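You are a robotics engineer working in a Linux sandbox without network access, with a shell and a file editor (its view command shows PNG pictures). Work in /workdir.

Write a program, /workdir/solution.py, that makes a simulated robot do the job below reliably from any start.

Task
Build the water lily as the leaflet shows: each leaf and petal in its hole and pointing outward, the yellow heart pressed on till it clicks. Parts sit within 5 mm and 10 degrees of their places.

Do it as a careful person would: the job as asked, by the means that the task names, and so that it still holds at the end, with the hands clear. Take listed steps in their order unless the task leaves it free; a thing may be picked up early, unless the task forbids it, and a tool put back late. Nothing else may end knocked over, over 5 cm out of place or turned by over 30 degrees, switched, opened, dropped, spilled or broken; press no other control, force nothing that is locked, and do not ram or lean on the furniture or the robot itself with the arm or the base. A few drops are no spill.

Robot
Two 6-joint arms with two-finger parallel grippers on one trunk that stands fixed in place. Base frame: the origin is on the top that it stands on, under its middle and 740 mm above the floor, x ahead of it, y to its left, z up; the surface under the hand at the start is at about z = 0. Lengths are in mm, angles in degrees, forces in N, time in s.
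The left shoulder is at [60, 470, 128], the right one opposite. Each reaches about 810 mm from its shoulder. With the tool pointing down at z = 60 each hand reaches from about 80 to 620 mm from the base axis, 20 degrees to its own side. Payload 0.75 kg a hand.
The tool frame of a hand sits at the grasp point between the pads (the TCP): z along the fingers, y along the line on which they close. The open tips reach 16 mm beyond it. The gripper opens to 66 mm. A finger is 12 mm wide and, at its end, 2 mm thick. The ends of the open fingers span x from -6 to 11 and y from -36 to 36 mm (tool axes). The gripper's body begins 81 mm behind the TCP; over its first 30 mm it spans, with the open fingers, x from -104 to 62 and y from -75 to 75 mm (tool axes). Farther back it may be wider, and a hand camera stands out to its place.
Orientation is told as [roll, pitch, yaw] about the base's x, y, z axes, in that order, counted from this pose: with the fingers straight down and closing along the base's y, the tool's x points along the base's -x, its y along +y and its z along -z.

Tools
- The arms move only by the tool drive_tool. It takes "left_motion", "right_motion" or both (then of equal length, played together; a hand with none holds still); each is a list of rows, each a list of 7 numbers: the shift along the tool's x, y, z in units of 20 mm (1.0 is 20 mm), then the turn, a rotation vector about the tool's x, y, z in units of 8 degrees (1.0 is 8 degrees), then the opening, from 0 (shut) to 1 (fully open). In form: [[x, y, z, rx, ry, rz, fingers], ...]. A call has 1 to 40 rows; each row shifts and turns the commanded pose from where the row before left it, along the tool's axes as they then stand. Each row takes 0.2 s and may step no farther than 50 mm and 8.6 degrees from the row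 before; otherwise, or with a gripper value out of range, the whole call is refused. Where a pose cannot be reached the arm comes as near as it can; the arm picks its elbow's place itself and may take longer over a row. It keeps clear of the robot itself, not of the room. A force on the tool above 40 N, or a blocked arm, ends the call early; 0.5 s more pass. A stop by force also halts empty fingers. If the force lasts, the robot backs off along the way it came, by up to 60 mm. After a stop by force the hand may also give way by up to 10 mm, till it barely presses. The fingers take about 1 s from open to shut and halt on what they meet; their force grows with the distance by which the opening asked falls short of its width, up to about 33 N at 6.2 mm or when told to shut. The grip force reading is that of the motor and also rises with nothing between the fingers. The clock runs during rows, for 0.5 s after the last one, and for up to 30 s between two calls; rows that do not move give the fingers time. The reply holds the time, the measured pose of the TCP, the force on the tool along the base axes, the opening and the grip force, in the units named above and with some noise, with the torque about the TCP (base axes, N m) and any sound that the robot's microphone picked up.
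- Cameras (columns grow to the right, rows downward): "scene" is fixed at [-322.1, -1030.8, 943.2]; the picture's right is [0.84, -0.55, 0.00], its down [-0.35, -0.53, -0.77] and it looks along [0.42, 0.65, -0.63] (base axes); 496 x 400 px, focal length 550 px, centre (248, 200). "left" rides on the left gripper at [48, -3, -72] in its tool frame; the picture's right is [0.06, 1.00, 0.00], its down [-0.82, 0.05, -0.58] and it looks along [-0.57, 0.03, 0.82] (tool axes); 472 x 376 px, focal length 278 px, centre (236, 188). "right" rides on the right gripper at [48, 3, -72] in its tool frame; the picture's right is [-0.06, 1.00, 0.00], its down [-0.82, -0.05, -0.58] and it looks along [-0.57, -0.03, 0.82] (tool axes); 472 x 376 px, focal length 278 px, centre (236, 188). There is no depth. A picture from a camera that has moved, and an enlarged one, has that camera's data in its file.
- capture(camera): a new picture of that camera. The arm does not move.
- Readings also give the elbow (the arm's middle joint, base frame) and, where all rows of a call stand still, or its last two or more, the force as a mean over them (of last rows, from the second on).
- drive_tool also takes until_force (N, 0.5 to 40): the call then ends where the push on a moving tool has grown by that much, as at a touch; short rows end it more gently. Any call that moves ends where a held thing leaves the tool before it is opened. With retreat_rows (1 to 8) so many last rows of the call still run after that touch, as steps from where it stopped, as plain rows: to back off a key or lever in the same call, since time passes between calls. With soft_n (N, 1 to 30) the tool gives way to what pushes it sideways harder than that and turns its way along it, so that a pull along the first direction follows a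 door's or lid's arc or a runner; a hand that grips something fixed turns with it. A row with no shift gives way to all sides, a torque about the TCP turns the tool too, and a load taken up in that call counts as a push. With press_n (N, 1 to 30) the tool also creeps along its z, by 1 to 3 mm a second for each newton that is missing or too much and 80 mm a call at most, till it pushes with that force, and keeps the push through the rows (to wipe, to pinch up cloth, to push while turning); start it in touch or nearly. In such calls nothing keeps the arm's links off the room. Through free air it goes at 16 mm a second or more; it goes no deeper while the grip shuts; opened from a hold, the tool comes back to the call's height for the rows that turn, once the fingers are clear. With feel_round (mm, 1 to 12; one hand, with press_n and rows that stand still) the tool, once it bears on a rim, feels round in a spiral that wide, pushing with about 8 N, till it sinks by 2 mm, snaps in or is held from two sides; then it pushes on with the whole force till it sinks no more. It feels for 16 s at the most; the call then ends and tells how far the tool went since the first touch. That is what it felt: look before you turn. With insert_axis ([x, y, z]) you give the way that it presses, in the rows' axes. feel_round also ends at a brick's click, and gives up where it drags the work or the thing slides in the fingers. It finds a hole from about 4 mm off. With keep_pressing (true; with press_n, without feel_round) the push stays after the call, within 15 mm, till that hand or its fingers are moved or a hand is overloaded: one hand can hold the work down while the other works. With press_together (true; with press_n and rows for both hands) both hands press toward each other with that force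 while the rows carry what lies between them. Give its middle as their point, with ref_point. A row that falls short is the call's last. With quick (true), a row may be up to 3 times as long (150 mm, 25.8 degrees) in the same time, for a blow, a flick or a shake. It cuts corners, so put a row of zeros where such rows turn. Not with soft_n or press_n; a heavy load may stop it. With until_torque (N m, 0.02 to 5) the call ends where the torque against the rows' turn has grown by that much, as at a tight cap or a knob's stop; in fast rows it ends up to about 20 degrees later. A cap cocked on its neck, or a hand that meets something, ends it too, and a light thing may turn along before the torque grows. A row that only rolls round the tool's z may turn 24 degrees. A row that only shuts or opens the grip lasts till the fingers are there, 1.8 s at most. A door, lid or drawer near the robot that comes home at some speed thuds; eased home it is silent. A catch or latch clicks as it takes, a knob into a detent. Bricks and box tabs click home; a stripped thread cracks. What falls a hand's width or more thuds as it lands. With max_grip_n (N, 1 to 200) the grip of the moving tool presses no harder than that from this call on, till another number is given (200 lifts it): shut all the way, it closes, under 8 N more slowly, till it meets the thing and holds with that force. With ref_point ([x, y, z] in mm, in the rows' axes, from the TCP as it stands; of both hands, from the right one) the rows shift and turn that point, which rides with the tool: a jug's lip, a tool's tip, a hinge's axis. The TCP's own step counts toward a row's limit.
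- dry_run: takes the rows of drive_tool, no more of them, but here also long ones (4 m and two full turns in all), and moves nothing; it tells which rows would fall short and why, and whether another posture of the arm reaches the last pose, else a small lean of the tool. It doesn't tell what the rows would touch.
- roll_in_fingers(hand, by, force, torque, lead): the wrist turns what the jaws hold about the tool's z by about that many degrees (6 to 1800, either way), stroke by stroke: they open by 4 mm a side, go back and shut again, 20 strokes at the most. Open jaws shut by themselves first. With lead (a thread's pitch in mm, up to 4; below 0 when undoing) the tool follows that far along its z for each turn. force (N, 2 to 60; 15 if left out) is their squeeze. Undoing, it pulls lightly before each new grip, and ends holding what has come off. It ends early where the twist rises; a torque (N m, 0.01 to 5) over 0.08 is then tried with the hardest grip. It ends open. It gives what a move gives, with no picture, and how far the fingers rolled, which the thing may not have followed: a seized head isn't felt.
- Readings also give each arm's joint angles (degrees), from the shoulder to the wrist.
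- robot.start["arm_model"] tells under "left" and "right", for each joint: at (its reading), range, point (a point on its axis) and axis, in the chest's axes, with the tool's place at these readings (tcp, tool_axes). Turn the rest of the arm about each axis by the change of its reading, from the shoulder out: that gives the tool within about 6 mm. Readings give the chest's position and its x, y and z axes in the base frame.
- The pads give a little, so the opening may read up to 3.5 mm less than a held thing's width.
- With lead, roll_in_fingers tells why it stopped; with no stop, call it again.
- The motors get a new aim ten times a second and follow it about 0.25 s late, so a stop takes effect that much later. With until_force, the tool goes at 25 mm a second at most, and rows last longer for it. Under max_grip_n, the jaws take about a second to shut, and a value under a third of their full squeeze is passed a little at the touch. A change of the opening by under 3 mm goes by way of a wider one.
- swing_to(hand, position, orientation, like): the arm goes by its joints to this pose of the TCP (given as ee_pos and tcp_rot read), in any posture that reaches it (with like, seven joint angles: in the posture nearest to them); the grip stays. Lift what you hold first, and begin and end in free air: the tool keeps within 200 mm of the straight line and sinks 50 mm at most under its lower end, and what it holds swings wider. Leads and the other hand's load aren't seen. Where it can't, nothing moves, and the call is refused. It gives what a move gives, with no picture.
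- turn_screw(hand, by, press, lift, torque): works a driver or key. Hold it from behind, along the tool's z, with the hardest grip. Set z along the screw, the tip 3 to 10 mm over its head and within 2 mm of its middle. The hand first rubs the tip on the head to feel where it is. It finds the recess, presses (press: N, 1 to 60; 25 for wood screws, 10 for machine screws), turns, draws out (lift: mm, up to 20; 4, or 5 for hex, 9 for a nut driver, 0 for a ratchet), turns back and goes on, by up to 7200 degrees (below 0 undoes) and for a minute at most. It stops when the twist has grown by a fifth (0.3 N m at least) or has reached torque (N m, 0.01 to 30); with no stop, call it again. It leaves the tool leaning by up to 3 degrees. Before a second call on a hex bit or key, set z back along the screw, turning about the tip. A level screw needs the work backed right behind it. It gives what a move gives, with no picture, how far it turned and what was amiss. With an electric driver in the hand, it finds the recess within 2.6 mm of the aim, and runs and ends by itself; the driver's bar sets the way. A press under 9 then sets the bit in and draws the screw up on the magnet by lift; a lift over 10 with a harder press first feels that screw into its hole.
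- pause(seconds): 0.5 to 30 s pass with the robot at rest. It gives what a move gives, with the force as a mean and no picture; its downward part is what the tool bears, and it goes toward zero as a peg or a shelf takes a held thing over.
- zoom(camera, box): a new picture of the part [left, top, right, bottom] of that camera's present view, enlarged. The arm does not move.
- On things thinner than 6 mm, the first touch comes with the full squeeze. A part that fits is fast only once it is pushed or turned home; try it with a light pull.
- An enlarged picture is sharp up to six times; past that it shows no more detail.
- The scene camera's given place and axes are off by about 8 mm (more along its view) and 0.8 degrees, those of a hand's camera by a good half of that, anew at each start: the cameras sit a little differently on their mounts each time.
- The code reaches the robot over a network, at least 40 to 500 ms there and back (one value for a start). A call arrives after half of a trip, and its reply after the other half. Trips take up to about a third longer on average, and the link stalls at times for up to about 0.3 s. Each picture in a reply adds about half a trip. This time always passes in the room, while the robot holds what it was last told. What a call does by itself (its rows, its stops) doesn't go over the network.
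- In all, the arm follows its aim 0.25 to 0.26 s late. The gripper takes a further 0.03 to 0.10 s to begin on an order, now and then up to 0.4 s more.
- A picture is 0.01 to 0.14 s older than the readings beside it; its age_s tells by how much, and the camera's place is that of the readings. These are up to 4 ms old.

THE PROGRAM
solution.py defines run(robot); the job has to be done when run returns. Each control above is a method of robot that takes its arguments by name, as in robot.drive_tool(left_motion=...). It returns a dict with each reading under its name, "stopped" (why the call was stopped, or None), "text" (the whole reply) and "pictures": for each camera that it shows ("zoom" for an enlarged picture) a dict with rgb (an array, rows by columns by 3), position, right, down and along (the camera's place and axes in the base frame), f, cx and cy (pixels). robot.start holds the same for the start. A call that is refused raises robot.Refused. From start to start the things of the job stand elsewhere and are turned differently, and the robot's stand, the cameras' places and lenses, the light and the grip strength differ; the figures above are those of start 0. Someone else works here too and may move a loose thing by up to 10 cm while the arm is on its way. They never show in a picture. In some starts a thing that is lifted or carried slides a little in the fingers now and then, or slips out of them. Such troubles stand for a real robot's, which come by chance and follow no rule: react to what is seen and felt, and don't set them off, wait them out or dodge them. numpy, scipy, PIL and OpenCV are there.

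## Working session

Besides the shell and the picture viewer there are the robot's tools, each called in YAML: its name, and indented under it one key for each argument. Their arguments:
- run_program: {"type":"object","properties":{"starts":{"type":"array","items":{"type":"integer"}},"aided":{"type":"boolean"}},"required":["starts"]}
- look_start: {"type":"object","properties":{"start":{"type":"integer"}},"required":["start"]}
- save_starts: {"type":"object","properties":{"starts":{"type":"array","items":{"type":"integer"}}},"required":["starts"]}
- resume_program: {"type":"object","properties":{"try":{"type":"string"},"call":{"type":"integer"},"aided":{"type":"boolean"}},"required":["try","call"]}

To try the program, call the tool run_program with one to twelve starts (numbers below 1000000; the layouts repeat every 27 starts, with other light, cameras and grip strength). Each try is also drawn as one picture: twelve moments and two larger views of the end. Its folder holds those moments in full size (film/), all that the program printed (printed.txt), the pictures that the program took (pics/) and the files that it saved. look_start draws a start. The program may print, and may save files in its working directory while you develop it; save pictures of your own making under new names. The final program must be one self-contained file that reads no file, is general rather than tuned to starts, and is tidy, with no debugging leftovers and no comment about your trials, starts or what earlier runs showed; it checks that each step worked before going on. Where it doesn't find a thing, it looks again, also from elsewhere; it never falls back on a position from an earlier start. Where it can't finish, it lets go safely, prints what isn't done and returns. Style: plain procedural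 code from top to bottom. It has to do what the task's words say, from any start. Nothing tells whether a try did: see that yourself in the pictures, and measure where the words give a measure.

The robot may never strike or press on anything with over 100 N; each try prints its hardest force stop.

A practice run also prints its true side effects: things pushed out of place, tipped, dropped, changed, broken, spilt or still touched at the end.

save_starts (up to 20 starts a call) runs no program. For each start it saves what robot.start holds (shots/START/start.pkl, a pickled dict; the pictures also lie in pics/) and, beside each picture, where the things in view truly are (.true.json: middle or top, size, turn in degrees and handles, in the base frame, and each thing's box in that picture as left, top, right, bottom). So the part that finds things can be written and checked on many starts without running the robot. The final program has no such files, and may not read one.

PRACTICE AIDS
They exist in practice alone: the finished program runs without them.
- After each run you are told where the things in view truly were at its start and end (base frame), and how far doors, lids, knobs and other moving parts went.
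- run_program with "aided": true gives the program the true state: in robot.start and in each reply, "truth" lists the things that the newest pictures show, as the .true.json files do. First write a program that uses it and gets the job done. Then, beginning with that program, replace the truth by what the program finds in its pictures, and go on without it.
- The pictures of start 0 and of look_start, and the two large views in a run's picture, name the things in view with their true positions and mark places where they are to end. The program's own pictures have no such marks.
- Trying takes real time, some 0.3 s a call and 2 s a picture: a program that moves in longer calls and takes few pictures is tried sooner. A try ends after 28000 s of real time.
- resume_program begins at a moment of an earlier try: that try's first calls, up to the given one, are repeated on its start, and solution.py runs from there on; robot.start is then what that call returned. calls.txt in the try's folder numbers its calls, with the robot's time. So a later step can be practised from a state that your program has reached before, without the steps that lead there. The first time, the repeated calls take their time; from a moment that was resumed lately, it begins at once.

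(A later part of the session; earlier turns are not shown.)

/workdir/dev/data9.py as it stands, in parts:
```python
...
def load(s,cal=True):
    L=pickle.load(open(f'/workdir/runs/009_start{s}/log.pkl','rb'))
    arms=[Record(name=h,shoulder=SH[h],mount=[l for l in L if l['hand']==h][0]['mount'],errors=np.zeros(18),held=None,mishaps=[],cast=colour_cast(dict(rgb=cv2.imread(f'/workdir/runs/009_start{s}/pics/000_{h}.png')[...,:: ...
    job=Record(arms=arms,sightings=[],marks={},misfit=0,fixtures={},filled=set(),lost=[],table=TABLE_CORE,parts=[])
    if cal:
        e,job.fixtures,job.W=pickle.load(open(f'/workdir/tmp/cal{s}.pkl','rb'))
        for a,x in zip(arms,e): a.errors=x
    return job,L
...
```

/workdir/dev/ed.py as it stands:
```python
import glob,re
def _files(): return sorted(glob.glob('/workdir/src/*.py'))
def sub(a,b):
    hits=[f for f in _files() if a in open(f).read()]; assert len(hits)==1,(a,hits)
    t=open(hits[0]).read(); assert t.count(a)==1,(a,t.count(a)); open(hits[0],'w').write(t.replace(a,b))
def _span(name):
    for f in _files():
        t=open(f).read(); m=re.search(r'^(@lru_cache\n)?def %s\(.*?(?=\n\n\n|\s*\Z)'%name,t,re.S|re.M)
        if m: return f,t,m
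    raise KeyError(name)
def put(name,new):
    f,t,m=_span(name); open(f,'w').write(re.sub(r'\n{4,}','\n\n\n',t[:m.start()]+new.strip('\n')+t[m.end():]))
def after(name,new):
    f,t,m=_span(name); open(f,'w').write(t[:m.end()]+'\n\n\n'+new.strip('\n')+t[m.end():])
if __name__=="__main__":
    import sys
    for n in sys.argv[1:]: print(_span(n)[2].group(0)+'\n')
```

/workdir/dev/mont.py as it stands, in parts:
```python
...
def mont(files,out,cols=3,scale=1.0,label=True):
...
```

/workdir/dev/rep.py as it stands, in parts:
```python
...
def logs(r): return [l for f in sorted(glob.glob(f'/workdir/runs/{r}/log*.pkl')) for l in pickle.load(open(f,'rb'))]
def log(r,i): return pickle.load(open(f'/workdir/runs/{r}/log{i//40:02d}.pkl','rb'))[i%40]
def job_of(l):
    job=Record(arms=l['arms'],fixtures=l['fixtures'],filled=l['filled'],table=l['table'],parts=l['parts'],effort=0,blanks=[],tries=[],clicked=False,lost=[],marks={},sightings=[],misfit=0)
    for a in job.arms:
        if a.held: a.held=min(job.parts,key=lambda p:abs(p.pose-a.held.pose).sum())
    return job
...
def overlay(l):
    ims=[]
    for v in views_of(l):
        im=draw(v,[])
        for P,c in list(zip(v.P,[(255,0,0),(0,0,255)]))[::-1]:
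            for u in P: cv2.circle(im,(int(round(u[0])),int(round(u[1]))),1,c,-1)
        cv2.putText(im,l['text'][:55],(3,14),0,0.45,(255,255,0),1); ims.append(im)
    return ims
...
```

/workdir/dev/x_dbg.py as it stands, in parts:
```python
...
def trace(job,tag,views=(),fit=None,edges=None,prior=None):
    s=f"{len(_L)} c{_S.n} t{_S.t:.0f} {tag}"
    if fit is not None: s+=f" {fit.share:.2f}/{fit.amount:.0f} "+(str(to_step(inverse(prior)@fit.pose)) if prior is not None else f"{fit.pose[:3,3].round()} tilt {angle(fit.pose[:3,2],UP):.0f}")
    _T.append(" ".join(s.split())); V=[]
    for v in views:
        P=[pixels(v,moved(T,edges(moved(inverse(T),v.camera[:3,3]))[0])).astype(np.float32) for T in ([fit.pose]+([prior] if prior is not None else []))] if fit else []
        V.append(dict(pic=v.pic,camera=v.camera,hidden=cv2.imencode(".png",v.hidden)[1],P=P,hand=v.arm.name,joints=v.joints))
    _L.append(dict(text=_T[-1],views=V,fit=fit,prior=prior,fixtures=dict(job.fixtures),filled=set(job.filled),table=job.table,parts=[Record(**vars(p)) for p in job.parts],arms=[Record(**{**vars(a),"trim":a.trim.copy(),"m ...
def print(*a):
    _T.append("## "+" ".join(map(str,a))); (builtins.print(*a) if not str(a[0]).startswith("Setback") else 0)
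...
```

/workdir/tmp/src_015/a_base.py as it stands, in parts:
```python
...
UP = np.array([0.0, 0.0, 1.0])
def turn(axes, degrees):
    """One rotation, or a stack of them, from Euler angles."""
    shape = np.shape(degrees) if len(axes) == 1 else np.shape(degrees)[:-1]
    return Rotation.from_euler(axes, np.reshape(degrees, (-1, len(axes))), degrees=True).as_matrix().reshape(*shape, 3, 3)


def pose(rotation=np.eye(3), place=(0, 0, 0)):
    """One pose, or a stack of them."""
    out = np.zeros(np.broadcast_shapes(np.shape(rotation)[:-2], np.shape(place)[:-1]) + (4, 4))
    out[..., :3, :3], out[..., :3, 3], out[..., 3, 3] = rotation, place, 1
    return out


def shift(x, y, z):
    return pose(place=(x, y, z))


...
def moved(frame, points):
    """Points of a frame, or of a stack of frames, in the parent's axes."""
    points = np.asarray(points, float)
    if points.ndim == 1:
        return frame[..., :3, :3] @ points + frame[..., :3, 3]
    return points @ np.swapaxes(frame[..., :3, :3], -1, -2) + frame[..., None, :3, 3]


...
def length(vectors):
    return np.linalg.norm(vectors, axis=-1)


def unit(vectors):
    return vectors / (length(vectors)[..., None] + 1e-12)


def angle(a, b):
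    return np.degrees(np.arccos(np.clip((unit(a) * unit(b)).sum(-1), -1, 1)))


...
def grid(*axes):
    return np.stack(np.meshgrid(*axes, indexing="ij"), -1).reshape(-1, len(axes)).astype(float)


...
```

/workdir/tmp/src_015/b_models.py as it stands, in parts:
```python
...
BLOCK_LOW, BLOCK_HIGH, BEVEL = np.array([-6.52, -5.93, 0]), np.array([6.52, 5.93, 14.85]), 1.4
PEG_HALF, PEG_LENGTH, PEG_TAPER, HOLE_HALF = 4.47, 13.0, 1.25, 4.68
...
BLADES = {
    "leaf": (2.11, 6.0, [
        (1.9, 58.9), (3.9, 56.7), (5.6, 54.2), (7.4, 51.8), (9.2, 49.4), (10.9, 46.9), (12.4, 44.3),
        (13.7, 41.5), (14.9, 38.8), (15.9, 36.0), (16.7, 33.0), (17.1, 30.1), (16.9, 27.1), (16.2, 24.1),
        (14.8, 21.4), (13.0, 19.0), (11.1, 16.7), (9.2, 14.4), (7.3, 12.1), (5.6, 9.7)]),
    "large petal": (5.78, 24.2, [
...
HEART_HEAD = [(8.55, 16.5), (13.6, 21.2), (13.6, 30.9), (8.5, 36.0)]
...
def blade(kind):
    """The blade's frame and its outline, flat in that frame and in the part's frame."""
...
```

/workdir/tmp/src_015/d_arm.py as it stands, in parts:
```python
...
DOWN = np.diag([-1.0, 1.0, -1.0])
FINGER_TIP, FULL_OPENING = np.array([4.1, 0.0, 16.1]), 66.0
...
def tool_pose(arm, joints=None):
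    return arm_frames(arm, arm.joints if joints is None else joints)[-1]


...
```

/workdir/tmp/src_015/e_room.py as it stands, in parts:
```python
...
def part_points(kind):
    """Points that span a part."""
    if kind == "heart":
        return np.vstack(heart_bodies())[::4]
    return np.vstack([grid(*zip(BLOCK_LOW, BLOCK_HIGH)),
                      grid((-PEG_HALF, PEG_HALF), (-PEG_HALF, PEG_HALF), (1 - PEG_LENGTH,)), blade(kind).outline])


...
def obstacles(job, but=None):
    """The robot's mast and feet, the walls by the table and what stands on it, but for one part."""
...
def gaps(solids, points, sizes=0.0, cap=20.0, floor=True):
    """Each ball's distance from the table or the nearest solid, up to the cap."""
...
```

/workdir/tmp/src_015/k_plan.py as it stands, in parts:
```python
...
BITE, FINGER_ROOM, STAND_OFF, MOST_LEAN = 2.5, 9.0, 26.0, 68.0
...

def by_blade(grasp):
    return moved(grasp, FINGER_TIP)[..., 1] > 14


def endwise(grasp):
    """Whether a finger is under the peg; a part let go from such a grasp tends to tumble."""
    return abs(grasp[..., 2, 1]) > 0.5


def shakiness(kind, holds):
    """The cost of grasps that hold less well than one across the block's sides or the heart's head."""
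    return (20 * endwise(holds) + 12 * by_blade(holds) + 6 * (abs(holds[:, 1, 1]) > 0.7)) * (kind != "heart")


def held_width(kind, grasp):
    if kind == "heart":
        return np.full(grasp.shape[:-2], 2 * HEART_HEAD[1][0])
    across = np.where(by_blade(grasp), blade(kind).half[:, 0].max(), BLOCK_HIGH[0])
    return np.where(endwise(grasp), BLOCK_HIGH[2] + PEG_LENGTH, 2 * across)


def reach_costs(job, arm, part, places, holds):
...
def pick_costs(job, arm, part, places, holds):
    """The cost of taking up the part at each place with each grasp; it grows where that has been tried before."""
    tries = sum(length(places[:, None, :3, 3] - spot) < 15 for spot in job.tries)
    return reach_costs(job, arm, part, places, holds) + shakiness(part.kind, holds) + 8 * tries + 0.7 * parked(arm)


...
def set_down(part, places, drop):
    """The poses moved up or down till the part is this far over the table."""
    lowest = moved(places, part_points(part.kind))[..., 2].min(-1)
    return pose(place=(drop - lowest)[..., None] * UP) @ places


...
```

View /workdir/tmp/m.png

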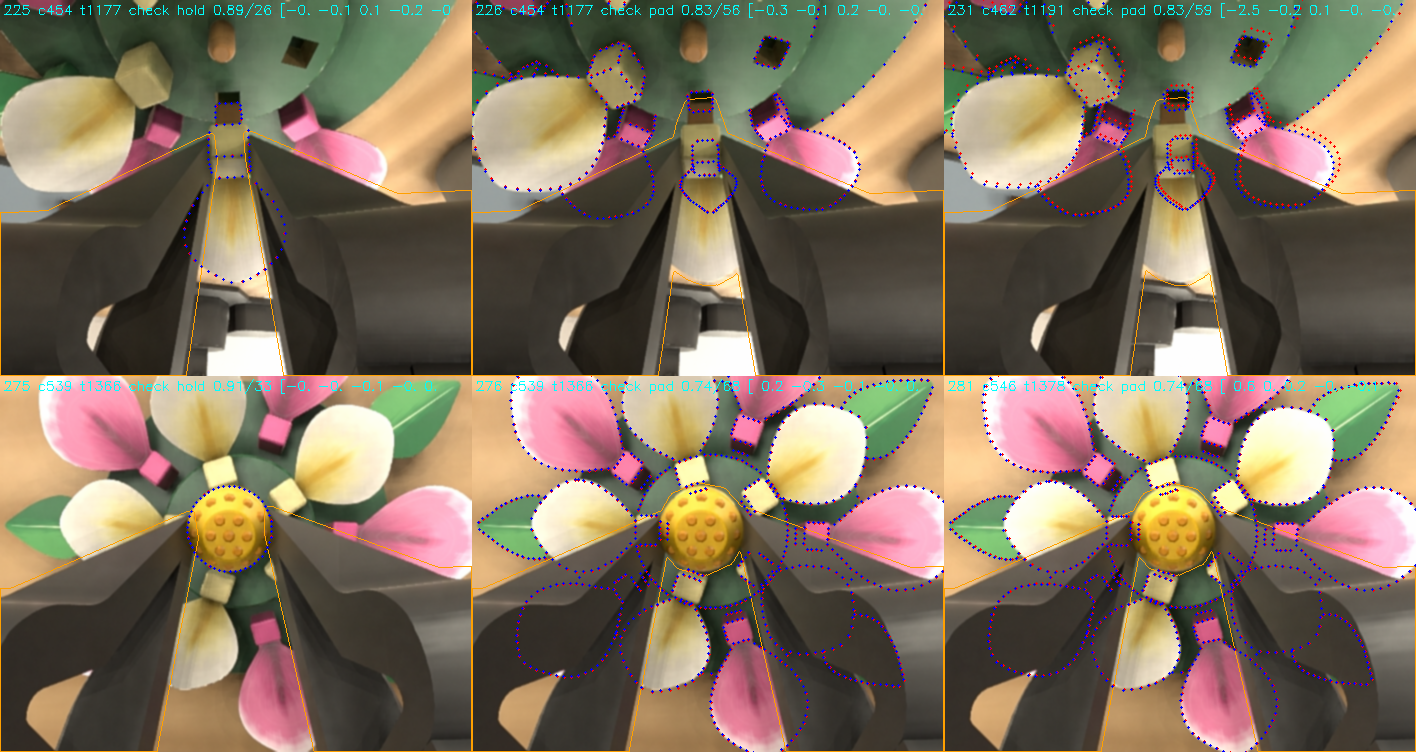

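```bash
cd /workdir/dev; cat > t7.py <<'E'
from rep import *
import re
rows=[]
for d in sorted(glob.glob('/workdir/runs/01[56]_start*')):
    r=d.split('/')[-1]; L=logs(r); num=lambda t:np.array([float(x) for x in re.search(r'\[(.*?)\]',t).group(1).split()])
    k=0
    for i,l in enumerate(L):
        if 'deliver' in l['text']: k=0
        if 'peg ends' in l['text']:
            j=i
            while 'peg at' in L[j-1]['text']: j-=1
            a=[a for a in L[j]['arms'] if a.held][0]; T=tool_pose(a); P=T@a.grasp
            rad=unit((T[:3,3]-a.shoulder)*[1,1,0]); R=np.array([rad,np.cross(UP,rad),UP])
            e=num(l['text'])
            rows.append(dict(run=r,i=i,k=k,arm=a.name,kind=a.held.kind,R=R,P=P,T=T,p0=num(L[j]['text']),p1=num(L[j+1]['text']),e=e,ok=e[2]<7.5,far=length((T[:3,3]-a.shoulder)[:2]),c=int(L[j]['text'].split()[1][1:]),q=a.joints))
            k+=1
pickle.dump(rows,open('/workdir/tmp/ins.pkl','wb'))
E
python t7.py; cat > t8.py <<'E'
from rep import *
rows=pickle.load(open('/workdir/tmp/ins.pkl','rb'))
F=[r for r in rows if r['k']==0]
print(len(F),np.mean([r['ok'] for r in F]))
for kind in ("leaf","large petal","small petal","heart"):
  for arm in ("left","right"):
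    G=[r for r in F if r['kind']==kind and r['arm']==arm]; ok=[r for r in G if r['ok']]
    if ok: print(kind,arm,len(G),len(ok),'p1 rad',np.mean([r['R']@r['p1'] for r in ok],0),'end rad',np.mean([r['R']@r['e'] for r in ok],0),np.std([r['R']@r['e'] for r in ok],0),'end part',np.mean([r['e']@r['P'][:3,:3] for r in ok],0))
print(np.histogram([r['p1'][2] for r in F if r['kind']!='heart'],np.arange(6,15.1,1)))
for r in F:
    if not r['ok']: print(r['run'],r['i'],r['arm'],r['kind'],int(r['far']),r['R']@r['p0'],r['R']@r['p1'],r['R']@r['e'],'blade dir',(r['R']@r['P'][:3,1])[:2].round(1),'toolx',(r['R']@r['T'][:3,0])[:2].round(1))
for lo,hi in((0,350),(350,450),(450,520),(520,700)):
    G=[r for r in F if lo<r['far']<=hi]; print(lo,hi,len(G),np.mean([r['ok'] for r in G]),np.mean([r['R']@(r['p1']-r['p0']) for r in G if r['p1'][2]<11],0))
E
python t8.py
```

```text
302 0.9304635761589404
leaf left 38 36 p1 rad [-0.05  0.03  9.33] end rad [ 0.22 -0.07  0.61] [0.85 0.4  0.97] end part [-0.08  0.1   0.61]
leaf right 28 28 p1 rad [-0.35  0.03  8.62] end rad [0.23 0.08 0.54] [0.74 0.27 0.85] end part [-0.11  0.16  0.54]
large petal left 106 96 p1 rad [0.11 0.03 9.56] end rad [0.25 0.03 0.32] [0.7  0.28 0.69] end part [-0.1   0.27  0.33]
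large petal right 4 4 p1 rad [0.41 0.02 9.95] end rad [0.4  0.09 0.18] [0.54 0.19 0.08] end part [-0.31  0.39  0.18]
small petal left 74 70 p1 rad [0.07 0.01 9.3 ] end rad [0.23 0.05 0.43] [0.84 0.32 0.45] end part [0.08 0.09 0.43]
small petal right 36 32 p1 rad [-0.35  0.11  9.25] end rad [0.21 0.08 0.5 ] [0.74 0.29 0.42] end part [-0.06  0.18  0.5 ]
heart left 14 14 p1 rad [0.15 0.11 7.13] end rad [0.18 0.1  0.07] [0.42 0.28 0.28] end part [ 0.21 -0.22  0.07]
heart right 2 1 p1 rad [ 0.85 -0.03  7.5 ] end rad [ 0.38 -0.19 -0.1 ] [0. 0. 0.] end part [-0.13 -0.4  -0.1 ]
(array([10, 31, 93, 51, 15, 35, 39,  6,  1]), array([ 6.,  7.,  8.,  9., 10., 11., 12., 13., 14., 15.]))
015_start16 220 right small petal 609 [ 0.03  0.31 14.6 ] [ 0.47  0.21 12.  ] [ 2.92  0.25 11.7 ] blade dir [ 0.9 -0.5] toolx [-0.8  0.5]
015_start18 140 left large petal 406 [-0.02 -0.14 15.8 ] [ 1.72  0.05 12.2 ] [ 4.27  0.99 11.6 ] blade dir [0.8 0.6] toolx [-0.8 -0.6]
015_start18 169 left large petal 352 [-0.28  0.05 16.3 ] [ 0.97 -0.19 12.  ] [ 1.27  0.26 11.5 ] blade dir [-0.3  1. ] toolx [ 0.2 -0.9]
015_start18 283 left small petal 382 [-0.21  0.21 16.4 ] [ 1.63 -0.49 12.1 ] [ 4.39 -0.54 11.7 ] blade dir [ 0.4 -0.9] toolx [-0.4  0.9]
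015_start21 68 left leaf 486 [-0.25  0.44 15.7 ] [ 0.72  0.24 13.  ] [ 1.22  0.27 12.6 ] blade dir [0.7 0.7] toolx [-0.7 -0.7]
015_start21 174 left large petal 475 [-0.1 -0.3 14.3] [ 1.86 -0.53 12.4 ] [ 3.72 -0.06 12.1 ] blade dir [ 0.6 -0.8] toolx [-0.6  0.8]
015_start21 289 left small petal 476 [-0.45  0.4  14.7 ] [ 1.58  0.74 13.  ] [ 4.58  0.37 12.7 ] blade dir [ 1.  -0.3] toolx [-0.9  0.3]
015_start22 111 left large petal 462 [-0.22  0.04 14.8 ] [ 1.3   0.41 12.2 ] [ 1.22 -0.03 11.8 ] blade dir [-0.2 -1. ] toolx [0.2 1. ]
015_start22 184 left large petal 469 [ 1.06  0.   16.2 ] [ 0.7  -0.19 12.  ] [ 2.39 -0.29 11.2 ] blade dir [-0.2  1. ] toolx [ 0.2 -1. ]
015_start3 173 left large petal 589 [-0.13  0.34 14.5 ] [ 1.2   0.13 12.3 ] [ 2.76 -0.61 11.9 ] blade dir [ 0.5 -0.9] toolx [-0.5  0.7]
015_start7 249 right small petal 584 [ 0.4  -0.14 14.9 ] [ 1.12  0.21 13.2 ] [ 2.87  0.51 12.9 ] blade dir [0.6 0.8] toolx [-0.5 -0.8]
015_start9 300 left small petal 421 [-0.64  0.3  15.7 ] [ 1.74  0.65 12.3 ] [ 4.38 -0.24 11.7 ] blade dir [ 0.6 -0.8] toolx [-0.6  0.7]
016_start1198 60 left leaf 422 [ 0.64 -0.01 17.8 ] [ 1.26 -0.17 17.5 ] [ 3.21 -6.48  7.7 ] blade dir [-0.1  1. ] toolx [-0.1  0.9]
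016_start1198 164 left large petal 485 [ 0.21 -0.49 16.1 ] [ 1.56 -0.14 13.  ] [ 5.23 -0.41 12.7 ] blade dir [ 1. -0.] toolx [-0.9  0.1]
016_start1198 295 left small petal 469 [ 0.15  0.14 15.3 ] [ 1.78  0.29 14.1 ] [ 5.4   0.52 14.1 ] blade dir [0.9 0.5] toolx [-0.8 -0.5]
016_start1226 178 left large petal 468 [-0.22  0.01 15.2 ] [ 0.93 -0.38 11.6 ] [ 1.86 -0.55 11.3 ] blade dir [-0.7 -0.8] toolx [0.6 0.7]
016_start1254 171 left large petal 571 [ 0.23  0.59 16.1 ] [-0.22  0.05 12.9 ] [ 4.47  0.07 13.1 ] blade dir [1. 0.] toolx [-0.9  0. ]
016_start1282 229 right small petal 519 [-0.11 -0.34 14.8 ] [ 1.58 -0.05 12.4 ] [ 3.46  0.3  12.  ] blade dir [0.7 0.7] toolx [-0.6 -0.7]
016_start1282 279 right heart 512 [ 0.03 -0.09 13.2 ] [-0.29  0.22 12.8 ] [ 0.99  1.09 12.8 ] blade dir [ 0.1 -1. ] toolx [-0.3  0.8]
016_start1367 164 left large petal 390 [-0.25 -0.17 16.1 ] [ 1.08  0.01 12.  ] [ 1.5   0.29 11.4 ] blade dir [-0.3  1. ] toolx [ 0.3 -0.9]
016_start1396 244 right small petal 633 [ 0.09  0.04 14.2 ] [ 0.16 -0.81 12.2 ] [ 2.33  0.23 11.6 ] blade dir [0.8 0.6] toolx [-0.8 -0.5]
0 350 17 1.0 [-0.01 -0.04 -6.34]
350 450 93 0.9354838709677419 [ 0.04  0.04 -6.96]
450 520 110 0.9090909090909091 [-0.1   0.15 -6.95]
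520 700 82 0.9390243902439024 [-0.32  0.06 -7.25]
```

```bash
cd /workdir/dev; cat > t9.py <<'E'
from rep import *
rows=[r for r in pickle.load(open('/workdir/tmp/ins.pkl','rb')) if r['kind']!='heart' and r['k']<2]
for r in rows: r['a']=(r['R']@r['p1'])[0]; r['b']=(r['R']@r['p0'])[0]; r['bd']=(r['R']@r['P'][:3,1])[0]
for name,sel in (("blade out",lambda r:r['bd']>0.35),("side",lambda r:abs(r['bd'])<=0.35),("blade in",lambda r:r['bd']<-0.35)):
  print(name, 'end', np.mean([r['R']@r['e'] for r in rows if sel(r) and r['ok']],0))
  for lo in np.arange(-2.5,2.5,0.5):
    G=[r for r in rows if lo<r['a']<=lo+.5 and sel(r)]
    if G: print('  ',lo,len(G),'rim',sum(r['p1'][2]>11 for r in G),'fail',sum(not r['ok'] for r in G))
print([ (r['k'],r['ok']) for r in pickle.load(open('/workdir/tmp/ins.pkl','rb')) if r['k']>0].count((1,True)), sum(r['k']==1 for r in rows))
E
python t9.py
```

```text
blade out end [0.45 0.04 0.54]
   -2.5 1 rim 0 fail 0
   -2.0 5 rim 0 fail 0
   -1.5 4 rim 0 fail 0
   -1.0 19 rim 1 fail 0
   -0.5 35 rim 5 fail 1
   0.0 36 rim 8 fail 2
   0.5 21 rim 10 fail 3
   1.0 13 rim 12 fail 5
   1.5 9 rim 9 fail 8
   2.0 1 rim 1 fail 0
side end [0.12 0.02 0.44]
   -2.5 1 rim 0 fail 0
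   -2.0 2 rim 0 fail 0
   -1.5 3 rim 0 fail 0
   -1.0 8 rim 0 fail 0
   -0.5 14 rim 0 fail 0
   0.0 17 rim 3 fail 1
   0.5 10 rim 9 fail 2
   1.0 8 rim 7 fail 4
   1.5 1 rim 1 fail 0
blade in end [0.03 0.   0.36]
   -2.0 2 rim 0 fail 0
   -1.5 4 rim 1 fail 0
   -1.0 5 rim 0 fail 0
   -0.5 32 rim 2 fail 0
   0.0 36 rim 12 fail 0
   0.5 13 rim 7 fail 1
   1.0 4 rim 2 fail 0
12 20
```

```bash
cd /workdir/dev; awk '$1>=24 && $1<=36' ../runs/016_start1254/trace.txt | cut -c1-110; awk '$1>=83 && $1<=88' ../runs/016_start1254/trace.txt | cut -c1-110;  python rep.py 016_start1254 25 26 27 84; grep -h "taken as" ../runs/01[56]_start*/trace.txt | awk '{print $(NF-7),$(NF-6),$(NF-5),$(NF-4),$(NF-3),$(NF-2),$NF}' | grep -E " 0\.(4[5-9]|5|6[0-2])" | head -40
```

```text
24 c89 t263 inspect large petal 0.35/76 [ 632. -536. 43.] tilt 147
25 c92 t276 inspect large petal 0.56/45 [451. 449. 17.] tilt 91
26 c94 t281 inspect large petal 0.51/99 [451. 449. 15.] tilt 89
27 c94 t281 taken as leaf 0.50/114 [452. 451. 16.] tilt 92
28 c97 t306 inspect large petal 0.26/43 [ 708. -533. 12.] tilt 97
29 c99 t311 inspect large petal 0.32/75 [ 634. -516. 34.] tilt 148
30 c101 t315 inspect large petal 0.28/61 [ 699. -517. -3.] tilt 76
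31 c103 t319 inspect large petal 0.35/77 [ 636. -529. 34.] tilt 147
32 c105 t323 inspect large petal 0.35/53 [ 690. -517. -11.] tilt 63
33 c107 t328 inspect large petal 0.34/53 [ 664. -569. -8.] tilt 58
34 c109 t332 inspect large petal 0.23/52 [ 631. -445. 3.] tilt 88
35 c111 t336 inspect large petal 0.31/77 [ 623. -532. 50.] tilt 146
36 c113 t340 inspect large petal 0.31/77 [ 621. -522. 32.] tilt 149
83 c205 t553 PICK leaf left [452. 451. 16.] tilt 92 cost 24.2 lean 80 y
84 c209 t575 check part 0.48/57 [ 0.1 -0.1 -0.3 -0.7 0.1 0.7]
85 c211 t580 check part 0.46/48 [ 0.4 0.2 0.4 -0.6 -0.3 -0. ]
86 c213 t585 grasp miss [ 0.7 0.6 -0.3 0.1 -0.3 -0.3]
87 c217 t590 check hold slid 0.29/44 [ 1.7 1. -5.7 0.9 -0.4 -0.6]
88 c217 t590 deliver seat 0 cost inf lay down 13.8 [254. 568. 15.] up [-0.3 -0.3 0.9]
as heart 0.51/35 [163. 191. 26.] 160
large petal 0.61/151 [514. 499. 8.] 88
as leaf 0.50/114 [452. 451. 16.] 92
```

View /workdir/tmp/m.png

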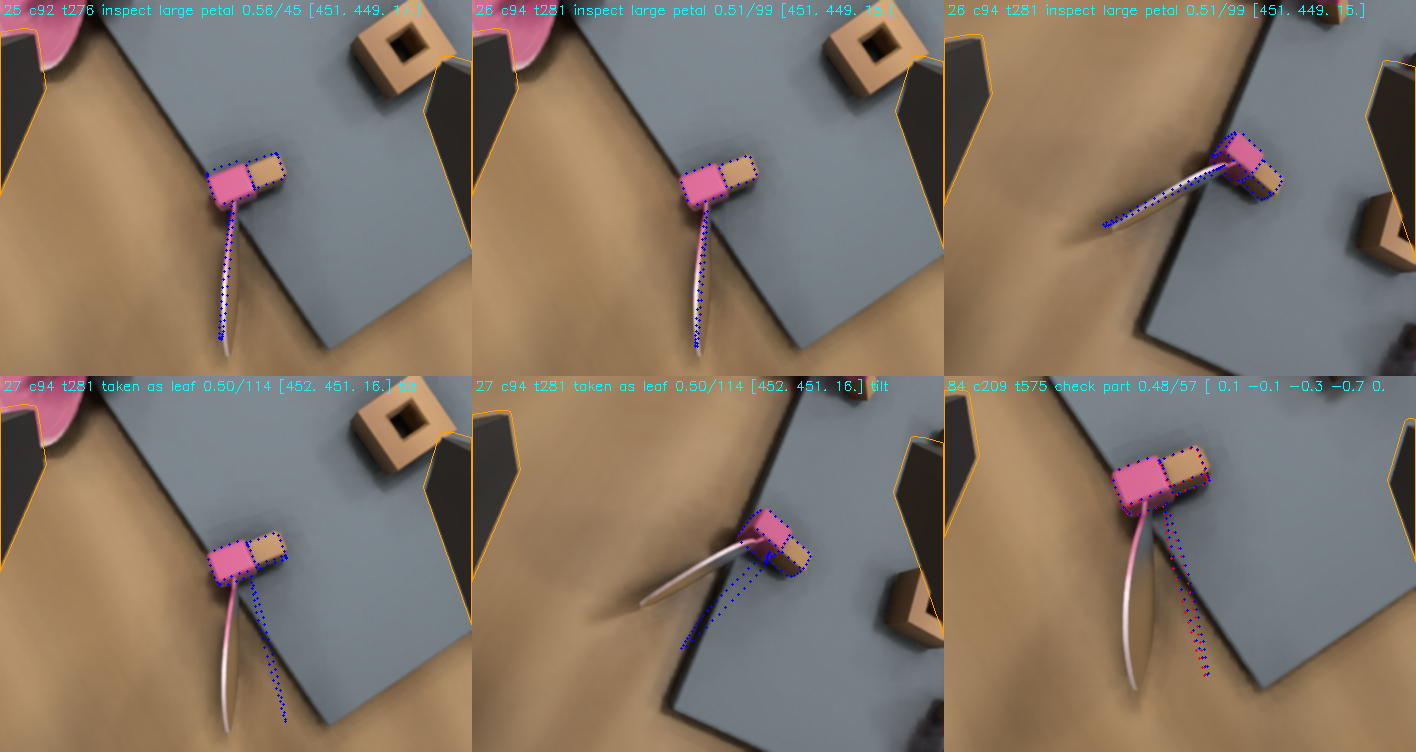

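```bash
cd /workdir/runs; for t in "check part" "check hold" "check pad" "pad after" "seated" "sight pad" "sight [a-z]* board"; do echo "== $t"; grep -E "$t" 01[56]_start*/trace.txt | sed -E 's/\/trace.txt//; s/^([^ ]*) .* ([01]\.[0-9]+\/[0-9]+) .*/\2 \1/' | sort | head -14 | tr '\n' ';'; echo; done; grep -h PICK 01[56]_start*/trace.txt | awk '{for(i=1;i<NF;i++) if($i=="cost") print $(i+1), $0}' | sort -rn | head -14 | cut -c1-110; cat ../dev/t4.py
```

```text
== check part
0.01/57 015_start18:293;0.01/70 016_start1338:139;0.01/76 016_start1169:115;0.06/75 015_start3:155;0.40/36 015_start16:182;0.46/48 016_start1254:85;0.48/57 016_start1254:84;0.61/49 016_start1226:84;0.61/53 015_start9:94;0.63/47 015_start3:197;0.63/49 016_start1396:181;0.63/54 016_start1226:85;0.64/49 015_start9:104;0.66/50 015_start16:265;
== check hold
0.22/55 016_start1367:209;0.29/44 016_start1254:87;0.47/41 015_start1:262;0.52/39 016_start1254:251;0.57/27 015_start3:147;0.57/28 016_start1396:175;0.58/26 015_start7:288;0.59/27 015_start3:357;0.61/25 016_start1169:154;0.62/26 016_start1198:296;0.62/26 016_start1310:115;0.63/26 016_start1198:222;0.65/28 016_start1198:170;0.66/26 016_start1198:291;
== check pad
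0.00/0 016_start1169:67;0.00/0 016_start1254:106;0.32/2 016_start1226:66;0.58/43 015_start9:302;0.59/44 015_start9:307;0.60/49 015_start3:395;0.61/33 015_start7:289;0.61/45 015_start9:297;0.62/45 015_start9:312;0.63/40 015_start21:319;0.65/48 016_start1254:303;0.65/63 015_start9:350;0.66/28 016_start1254:264;0.66/44 016_start1338:284;
== pad after
0.68/108 016_start1169:295;0.69/125 016_start1112:260;0.70/123 015_start9:354;0.71/111 015_start9:339;0.71/135 016_start1169:310;0.72/121 015_start2:276;0.72/132 016_start1254:307;0.72/134 016_start1112:262;0.73/111 015_start18:319;0.73/119 016_start1254:292;0.73/143 016_start1169:312;0.74/110 015_start21:338;0.74/112 016_start1396:296;0.74/124 016_start1396:311;
== seated
0.00/0 015_start22:309;0.00/0 015_start7:326;0.00/0 016_start1112:263;0.77/36 016_start1169:319;0.80/38 015_start3:114;0.81/48 016_start1112:118;0.82/43 016_start1112:271;0.82/49 016_start1080:315;0.82/64 016_start1198:136;0.82/65 016_start1140:321;0.83/38 016_start1169:325;0.83/41 016_start1282:331;0.83/45 016_start1112:270;0.83/46 016_start1396:64;
== sight pad
0.77/145 016_start1338:338;0.78/144 015_start3:415;0.78/152 016_start1254:309;0.79/148 016_start1310:290;0.80/149 015_start3:346;0.80/152 015_start3:323;0.80/158 015_start3:313;0.81/150 015_start16:370;0.82/153 015_start3:331;0.83/150 016_start1140:314;0.84/148 016_start1226:284;0.88/268 016_start1112:11;0.88/270 016_start1198:9;0.88/289 015_start3:1;
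== sight [a-z]* board
0.44/189 016_start1367:11;0.66/189 016_start1367:10;0.71/200 015_start7:4;0.73/123 015_start1:7;0.73/206 015_start7:8;0.76/137 015_start1:4;0.77/184 016_start1169:4;0.77/186 015_start16:4;0.77/193 016_start1338:4;0.77/247 015_start7:3;0.78/137 015_start1:8;0.78/137 016_start1169:10;0.79/126 015_start22:13;0.79/138 015_start22:10;
110.6 353 c954 t2487 PICK small petal right [462. -60. 8.] tilt 92 cost 110.6 lean 90 z
91.3 342 c875 t2260 PICK small petal right [464. -57. 9.] tilt 90 cost 91.3 lean 90 z
80.0 82 c223 t682 PICK leaf right [ 500. -149. 9.] tilt 93 cost 80.0 lean 90 z
75.0 171 c375 t921 PICK large petal left [214. 479. 17.] tilt 160 cost 75.0 lean 138 x
73.9 183 c384 t946 PICK large petal left [193. 365. 16.] tilt 158 cost 73.9 lean 143 x
67.3 255 c558 t1379 PICK small petal right [203. 2. 15.] tilt 137 cost 67.3 lean 129 x
58.7 252 c527 t1225 PICK small petal left [393. -89. 17.] tilt 80 cost 58.7 lean 90 z
54.9 185 c415 t1037 PICK large petal left [339. 101. 9.] tilt 90 cost 54.9 lean 80 y
52.5 181 c406 t1013 PICK large petal left [337. 103. 9.] tilt 90 cost 52.5 lean 90 z
51.0 199 c461 t1321 PICK large petal left [467. 210. 16.] tilt 158 cost 51.0 lean 177 x
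50.2 274 c587 t1464 PICK small petal right [ 159. -133. 7.] tilt 90 cost 50.2 lean 52 x
45.5 309 c682 t1726 PICK small petal right [ 252. -252. 15.] tilt 82 cost 45.5 lean 90 z
43.1 290 c645 t1764 PICK small petal right [ 326. -236. 17.] tilt 79 cost 43.1 lean 90 z
42.9 93 c218 t576 PICK leaf right [ 285. -153. 17.] tilt 88 cost 42.9 lean 90 z
from rep import *
np.set_printoptions(precision=1,suppress=True,linewidth=200)
def show(r,i):
    l=log(r,i); job=job_of(l); w=l['text'].split(); kind=w[4] if w[4] in('leaf','heart') else w[4]+' petal'
    for a in job.arms: a.mishaps=[]
    t0=time.time(); p=plan_pick(job,[x for x in job.parts if x.kind==kind])
    if np.isinf(p.cost): return print(r,i,'none')
    pc=reach_costs(job,p.arm,p.part,p.part.pose[None],p.grasp[None])[0,0]
    s=f"{r[9:]} {i} {kind[:3]} {p.arm.name[0]} {p.part.pose[:2,3].round()} up{p.part.pose[2,:3]} cost {p.cost:.1f} pick {pc:.1f} {'xyz'[abs(p.grasp[:3,1]).argmax()]} lean {angle((p.part.pose@p.grasp)[:3,2],-UP):.0f}"
    if hasattr(p,'laying'): p.pose=p.laying.pose; s+=f" -> {p.pose[:3,3].round()} up{p.pose[2,:3]} lean {angle((p.pose@p.grasp)[:3,2],-UP):.0f} tips {[round(angle(p.pose[2,:3],turn('x',t)@UP)) for t in RESTING_TILTS[kind]]} drop {moved(p.pose,part_points(kind))[:,2].min():.0f}"
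    print(s,f'{time.time()-t0:.0f}s',flush=True)
if __name__=="__main__":
  for a in sys.argv[1:]:
    if '_' in a: r=a
    else: show(r,int(a))
```

```bash
cd /workdir/dev; awk '$1>=204 && $1<=214' ../runs/016_start1367/trace.txt | cut -c1-120; awk '$1>=82 && $1<=99' ../runs/016_start1338/trace.txt | cut -c1-120; cat > m2.py <<'E'
from rep import *
ims=[]
for a in sys.argv[1:]:
    if '_' in a: r=a
    else: ims+=overlay(log(r,int(a)))
mont(ims)
E
tail -8 rep.py; cat mont.py
```

```text
204 c440 t1076 seated 5 0.97/57 [ 0.1 -0. 0.6 0.4 0.1 -0. ]
205 c440 t1076 PICK large petal left [232. 494. 13.] tilt 48 cost 20.1 lean 50 y
206 c443 t1093 check part 0.89/79 [-0.1 0.2 -0.4 0.2 0.2 0. ]
207 c445 t1098 check part 0.91/63 [ 0.3 -0. -0.1 -0. -0.2 0.1]
208 c454 t1110 grasp miss [-0. -0.5 1.6 -0. 0. 0. ]
209 c458 t1116 check hold slid 0.22/55 [ -3.9 -9.2 3. 0.8 -11.6 0.9]
210 c458 t1116 deliver seat 7 cost inf lay down 13.1 [173. 138. 14.] up [ 0.1 -0.6 0.8]
211 c466 t1140 inspect large petal 0.95/75 [176. 141. 12.] tilt 39
212 c468 t1144 inspect large petal 0.93/159 [176. 141. 12.] tilt 39
213 c468 t1144 PICK large petal left [176. 141. 12.] tilt 39 cost 2.7 lean 2 x
214 c472 t1158 check part 0.95/74 [-0.1 -0.1 -0.4 -0.1 -0.2 0. ]
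82 c223 t682 PICK leaf right [ 500. -149. 9.] tilt 93 cost 80.0 lean 90 z
83 c226 t697 check part 0.77/47 [ 0.8 -0.7 1.8 -0.5 -1.4 -0.2]
84 c228 t701 check part 0.82/45 [ 0. 0.5 -1.7 0. 0.4 -0.4]
85 c232 t709 grasp miss [-0.8 -0.9 0.1 -0.2 0. 0. ]
86 c236 t716 check hold slid 0.90/38 [ 1.1 0. 0.4 -0.2 -0.8 3.5]
87 c236 t716 deliver seat 2 cost inf lay down 25.5 [ 122. -211. 21.] up [-0.6 -0. 0.8]
88 c243 t740 inspect leaf 0.73/63 [ 134. -203. 2.] tilt 91
89 c245 t745 inspect leaf 0.72/133 [ 132. -203. 9.] tilt 91
90 c245 t745 taken as leaf 0.72/133 [ 132. -203. 9.] tilt 91
91 c245 t745 PICK leaf right [ 132. -203. 9.] tilt 91 cost 21.5 lean 70 y
92 c248 t765 check part 0.79/43 [-0.4 0.3 -0.1 -0.1 -0.8 1.1]
93 c250 t769 check part 0.78/46 [ 0.5 -0.5 0.1 -0.1 -0.8 -0.1]
94 c253 t776 grasp miss [ 0.2 0.6 -0.1 0.1 -0.2 -0.5]
95 c257 t782 check hold slid 0.77/39 [ 3.8 0. -0.2 0.5 -0.5 0.6]
96 c257 t782 deliver seat 2 cost inf lay down 12.9 [ 329. -457. 14.] up [-0.1 -0.3 0.9]
97 c263 t802 inspect leaf 0.92/66 [ 373. -458. 20.] tilt 172
98 c265 t807 inspect leaf 0.79/143 [ 373. -459. 16.] tilt 174
99 c265 t807 PICK leaf right [ 373. -459. 16.] tilt 174 cost 27.0 lean 119 x
            if o['stopped'] or any('out of reach' in a for a in o): C[h]=links(SH[h],q-sag_and_friction(q)[0])[-1]
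    return out
if __name__=="__main__":
    ims=[]
    for a in sys.argv[1:]:
        if '_' in a: L=logs(a)
        else: ims+=overlay(L[int(a)])
    mont(ims,'/workdir/tmp/m.png',min(len(ims),3 if len(ims)<10 else 4),1 if len(ims)<10 else .7)
import sys,cv2,numpy as np,os
def mont(files,out,cols=3,scale=1.0,label=True):
    ims=[]
    for f in files:
        im=cv2.imread(f) if isinstance(f,str) else f.copy()
        im=cv2.resize(im,(int(472*scale),int(376*scale)),interpolation=cv2.INTER_AREA if scale<1 else cv2.INTER_CUBIC)
        if label and isinstance(f,str): cv2.putText(im,os.path.basename(f)[:-4],(3,14),0,0.45,(255,255,0),1)
        ims.append(im)
    while len(ims)%cols: ims.append(np.zeros_like(ims[0]))
    cv2.imwrite(out,np.vstack([np.hstack(ims[i:i+cols]) for i in range(0,len(ims),cols)]))
if __name__=="__main__":
    mont(sys.argv[4:],sys.argv[1],int(sys.argv[2]),float(sys.argv[3]))
```

```bash
cd /workdir/dev; rm m2.py; python rep.py 016_start1367 207 209 016_start1338 31 84 015_start9 302 016_start1169 67 016_start1367 10 11
```

```text
(no output)
```

View /workdir/tmp/m.png

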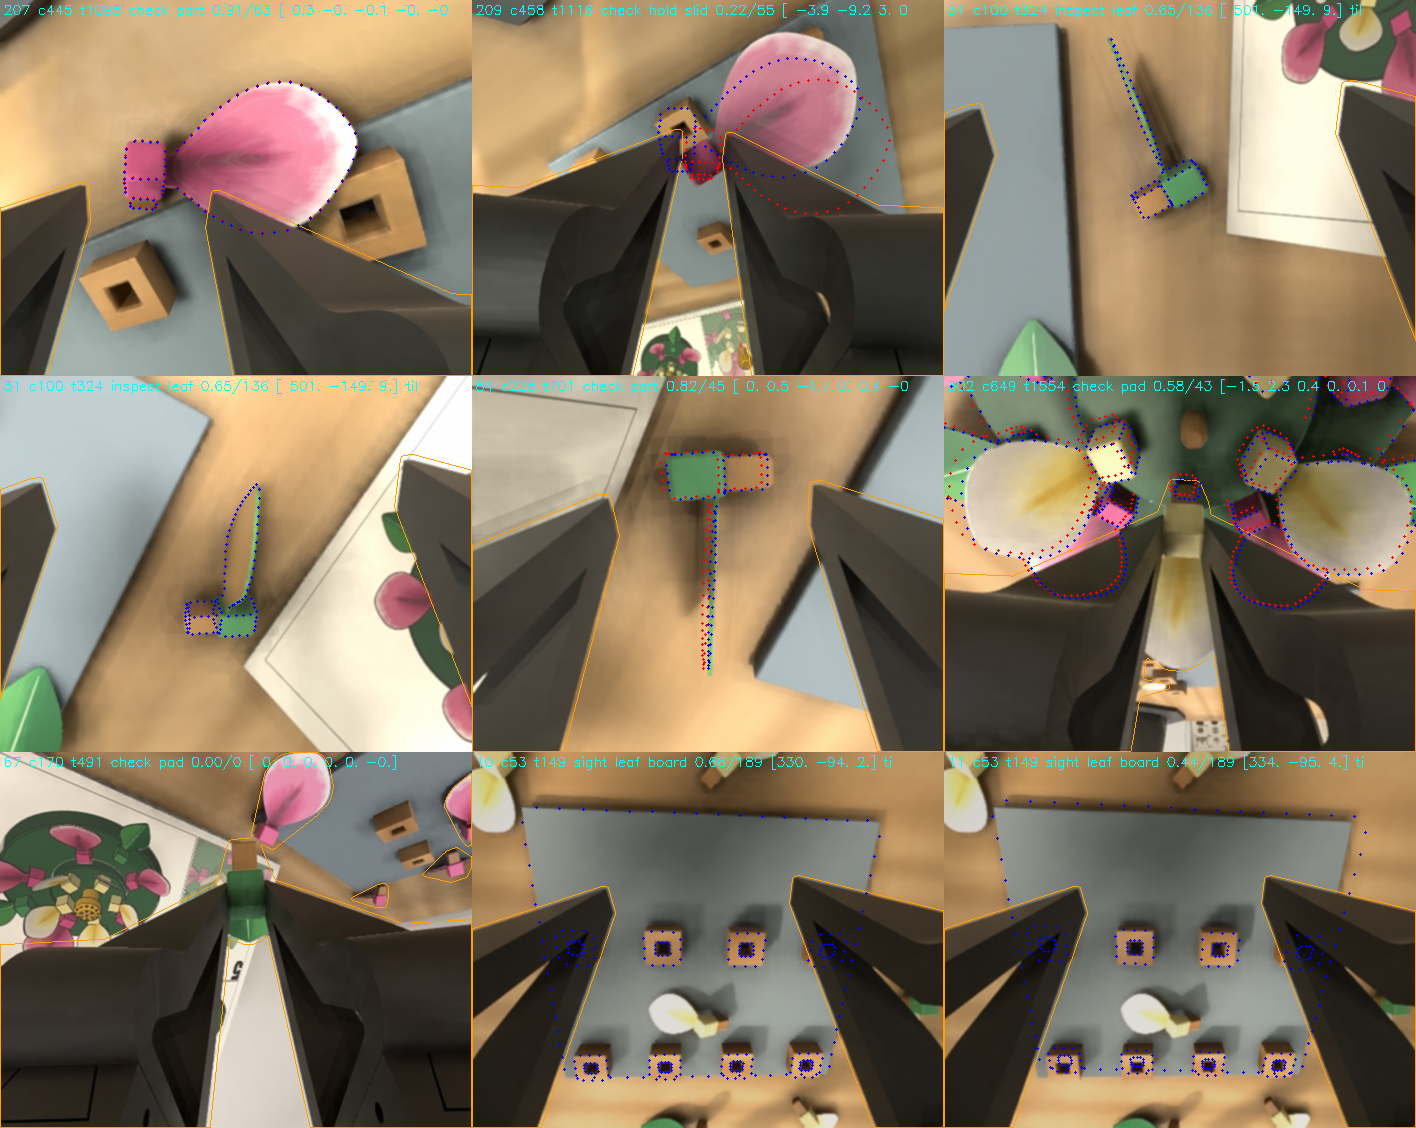

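```bash
cd /workdir/dev; cat > e1.py <<'E'
from ed import *
put("grasps",'''
@lru_cache
def grasps(kind):
    """Grasps across the heart's head; across a block's sides, its ends, or its front and back; across a blade or peg."""
    hand = pose(DOWN) @ shift(-FINGER_TIP[0], 0, BITE - FINGER_TIP[2])
    if kind == "heart":
        return pose(turn("ZY", grid(range(0, 360, 15), range(-180, 180, 15))), (0, 0, 26.5)) @ hand
    height, slope, outline = BLADES[kind]
    leans = np.arange(slope - 42, max(slope + 205, 225), 5)
    over_blade = max(height + (BLOCK_HIGH[1] + FINGER_ROOM / 2) * np.tan(np.radians(slope)) + BITE, 11)
    found = [pose(turn("XZ", grid(leans, (90, 270))), BLOCK_HIGH * UP / 2),
             pose(turn("ZYZ", grid(range(160, 381, 10), [90], (90, 270))), (BLOCK_HIGH - PEG_LENGTH) * UP / 2),
             blade(kind).frame @ pose(turn("XZ", grid(range(-220, 41, 10), (90, 270))), (0, max(outline)[1], 0)),
             pose(turn("YZ", grid(range(110, 251, 10), (0, 180))), -0.6 * PEG_LENGTH * UP)]
    if over_blade < BLOCK_HIGH[2]:
        found.append(pose(turn("YZ", grid(range(-80, 81, 5), (0, 180))), over_blade * UP))
    return np.concatenate(found) @ hand
''')
after("by_blade",'''
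def by_peg(grasp):
    return moved(grasp, FINGER_TIP)[..., 2] < -2
''')
put("shakiness",'''
def shakiness(kind, holds):
    """The cost of grasps that hold less well than one across the block's sides or the heart's head."""
    front_to_back = abs(holds[:, 1, 1]) > 0.7
    return (20 * endwise(holds) + 12 * by_blade(holds) + 8 * by_peg(holds) + 6 * front_to_back) * (kind != "heart")
''')
put("held_width",'''
def held_width(kind, grasp):
    if kind == "heart":
        return np.full(grasp.shape[:-2], 2 * HEART_HEAD[1][0])
    return np.select([endwise(grasp), by_blade(grasp), by_peg(grasp)],
                     [BLOCK_HIGH[2] + PEG_LENGTH, 2 * blade(kind).half[:, 0].max(), 2 * PEG_HALF], 2 * BLOCK_HIGH[0])
''')
E
python e1.py; python t4.py 016_start1338 75 82 199 015_start3 323 331 342 353 2>&1 | cut -c1-220; grep -H PICK ../runs/01[56]_start*/trace.txt | awk '{for(i=1;i<NF;i++) if($i=="cost" && $(i+1)>40) print $1}' | sed 's/..\/runs\///; s/\/trace.txt:/ /' | tr '\n' ' '
```

```text
016_start1338 75 none
1338 82 lea r [ 500. -149.] up[-1.   0.3 -0. ] cost 44.0 pick 1.9 y lean 23 -> [ 115. -213.   20.] up[-0.7 -0.3  0.6] lean 61 tips [48, 124] drop 1 6s
1338 199 lar l [467. 210.] up[-0.   0.4 -0.9] cost 51.0 pick 0.8 x lean 25 -> [100. 250.  63.] up[ 0.  -0.9 -0.4] lean 66 tips [72, 89] drop 1 5s
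015_start3 323 none
015_start3 331 none
3 342 sma r [464. -57.] up[-0.9  0.4 -0. ] cost 91.3 pick 32.3 z lean 4 -> [226. 207.  22.] up[-0.8 -0.4  0.4] lean 51 tips [56, 124] drop 9 10s
3 353 sma r [462. -60.] up[-0.9  0.4 -0. ] cost 86.7 pick 27.9 z lean 4 -> [151. 232.  22.] up[-0.8 -0.4  0.4] lean 51 tips [56, 124] drop 9 9s
015_start16 181 015_start16 185 015_start16 255 015_start16 309 015_start3 342 015_start3 353 015_start9 93 015_start9 204 016_start1169 274 016_start1198 183 016_start1254 247 016_start1310 252 016_start1338 82 016_start1338 199 016_start1338 290 016_start1338 300 016_start1396 171 
```

```bash
cd /workdir/dev; cat > t10.py <<'E'
from rep import *
rng=np.random.default_rng(0); out=[]
# resting orientations seen in the logs
ups={}
for d in sorted(glob.glob('/workdir/runs/01[2-6]_start*')):
    r=d.split('/')[-1]
    try: i=int(next(x for x in open(d+'/trace.txt') if 'PICK' in x).split()[0]); l=log(r,i)
    except Exception: continue
    for p in l['parts']: ups.setdefault(p.kind,[]).append(p.pose)
pickle.dump(ups,open('/workdir/tmp/ups.pkl','wb'))
for k,v in ups.items():
    t=angle(np.array(v)[:,:3,2],UP); print(k,len(v),np.histogram(t,[0,30,70,110,150,181])[0])
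E
python t10.py; cat > t11.py <<'E'
from rep import *
ups=pickle.load(open('/workdir/tmp/ups.pkl','rb')); rng=np.random.default_rng(0); res=[]
runs=sorted(glob.glob('/workdir/runs/01[56]_start*'))
for d in runs:
    r=d.split('/')[-1]; l=log(r,int(next(x for x in open(d+'/trace.txt') if 'PICK' in x).split()[0])); job=job_of(l)
    for a in job.arms: a.mishaps=[]
    for part in job.parts:
      keep=part.pose; S=obstacles(job,part)
      for _ in range(6):
        U=ups[part.kind][rng.integers(len(ups[part.kind]))]
        P=set_down(part,pose(turn('z',rng.uniform(0,360))@U[:3,:3],keep[:3,3]+rng.normal(0,35,3)),0)
        for dz in (0.2,8.2):
            Q=shift(0,0,dz)@P
            if gaps(S,moved(Q,part_points(part.kind))).min()>-0.1: break
        else: continue
        part.pose=Q; H=grasps(part.kind); c=np.min([pick_costs(job,a,part,Q[None],H)[0] for a in job.arms],0)
        peg=by_peg(H)&(part.kind!='heart'); res.append((r,part.kind,Q,c.min(),c[~peg].min()))
      part.pose=keep
c=np.array([x[3:] for x in res]); print(len(c),'inf',np.isinf(c).sum(0),'>60',(c>60).sum(0),'>30',(c>30).sum(0))
for r,k,Q,a,b in res:
    if b>60: print(r,k,Q[:3,3].round(),Q[2,:3].round(1),round(min(a,999)),round(min(b,999)))
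E
timeout 550 python t11.py
```

```text
large petal 282 [ 11 262   5   0   4]
leaf 174 [152   6  13   0   3]
heart 58 [57  0  1  0  0]
small petal 287 [  2 267  10   8   0]
1441 inf [0 1] >60 [1 2] >30 [4 7]
016_start1112 leaf [ 603. -256.    9.] [-1.   0.3 -0. ] 16 999
016_start1112 small petal [ 121. -361.   11.] [-0.  -0.8  0.6] 87 87
```

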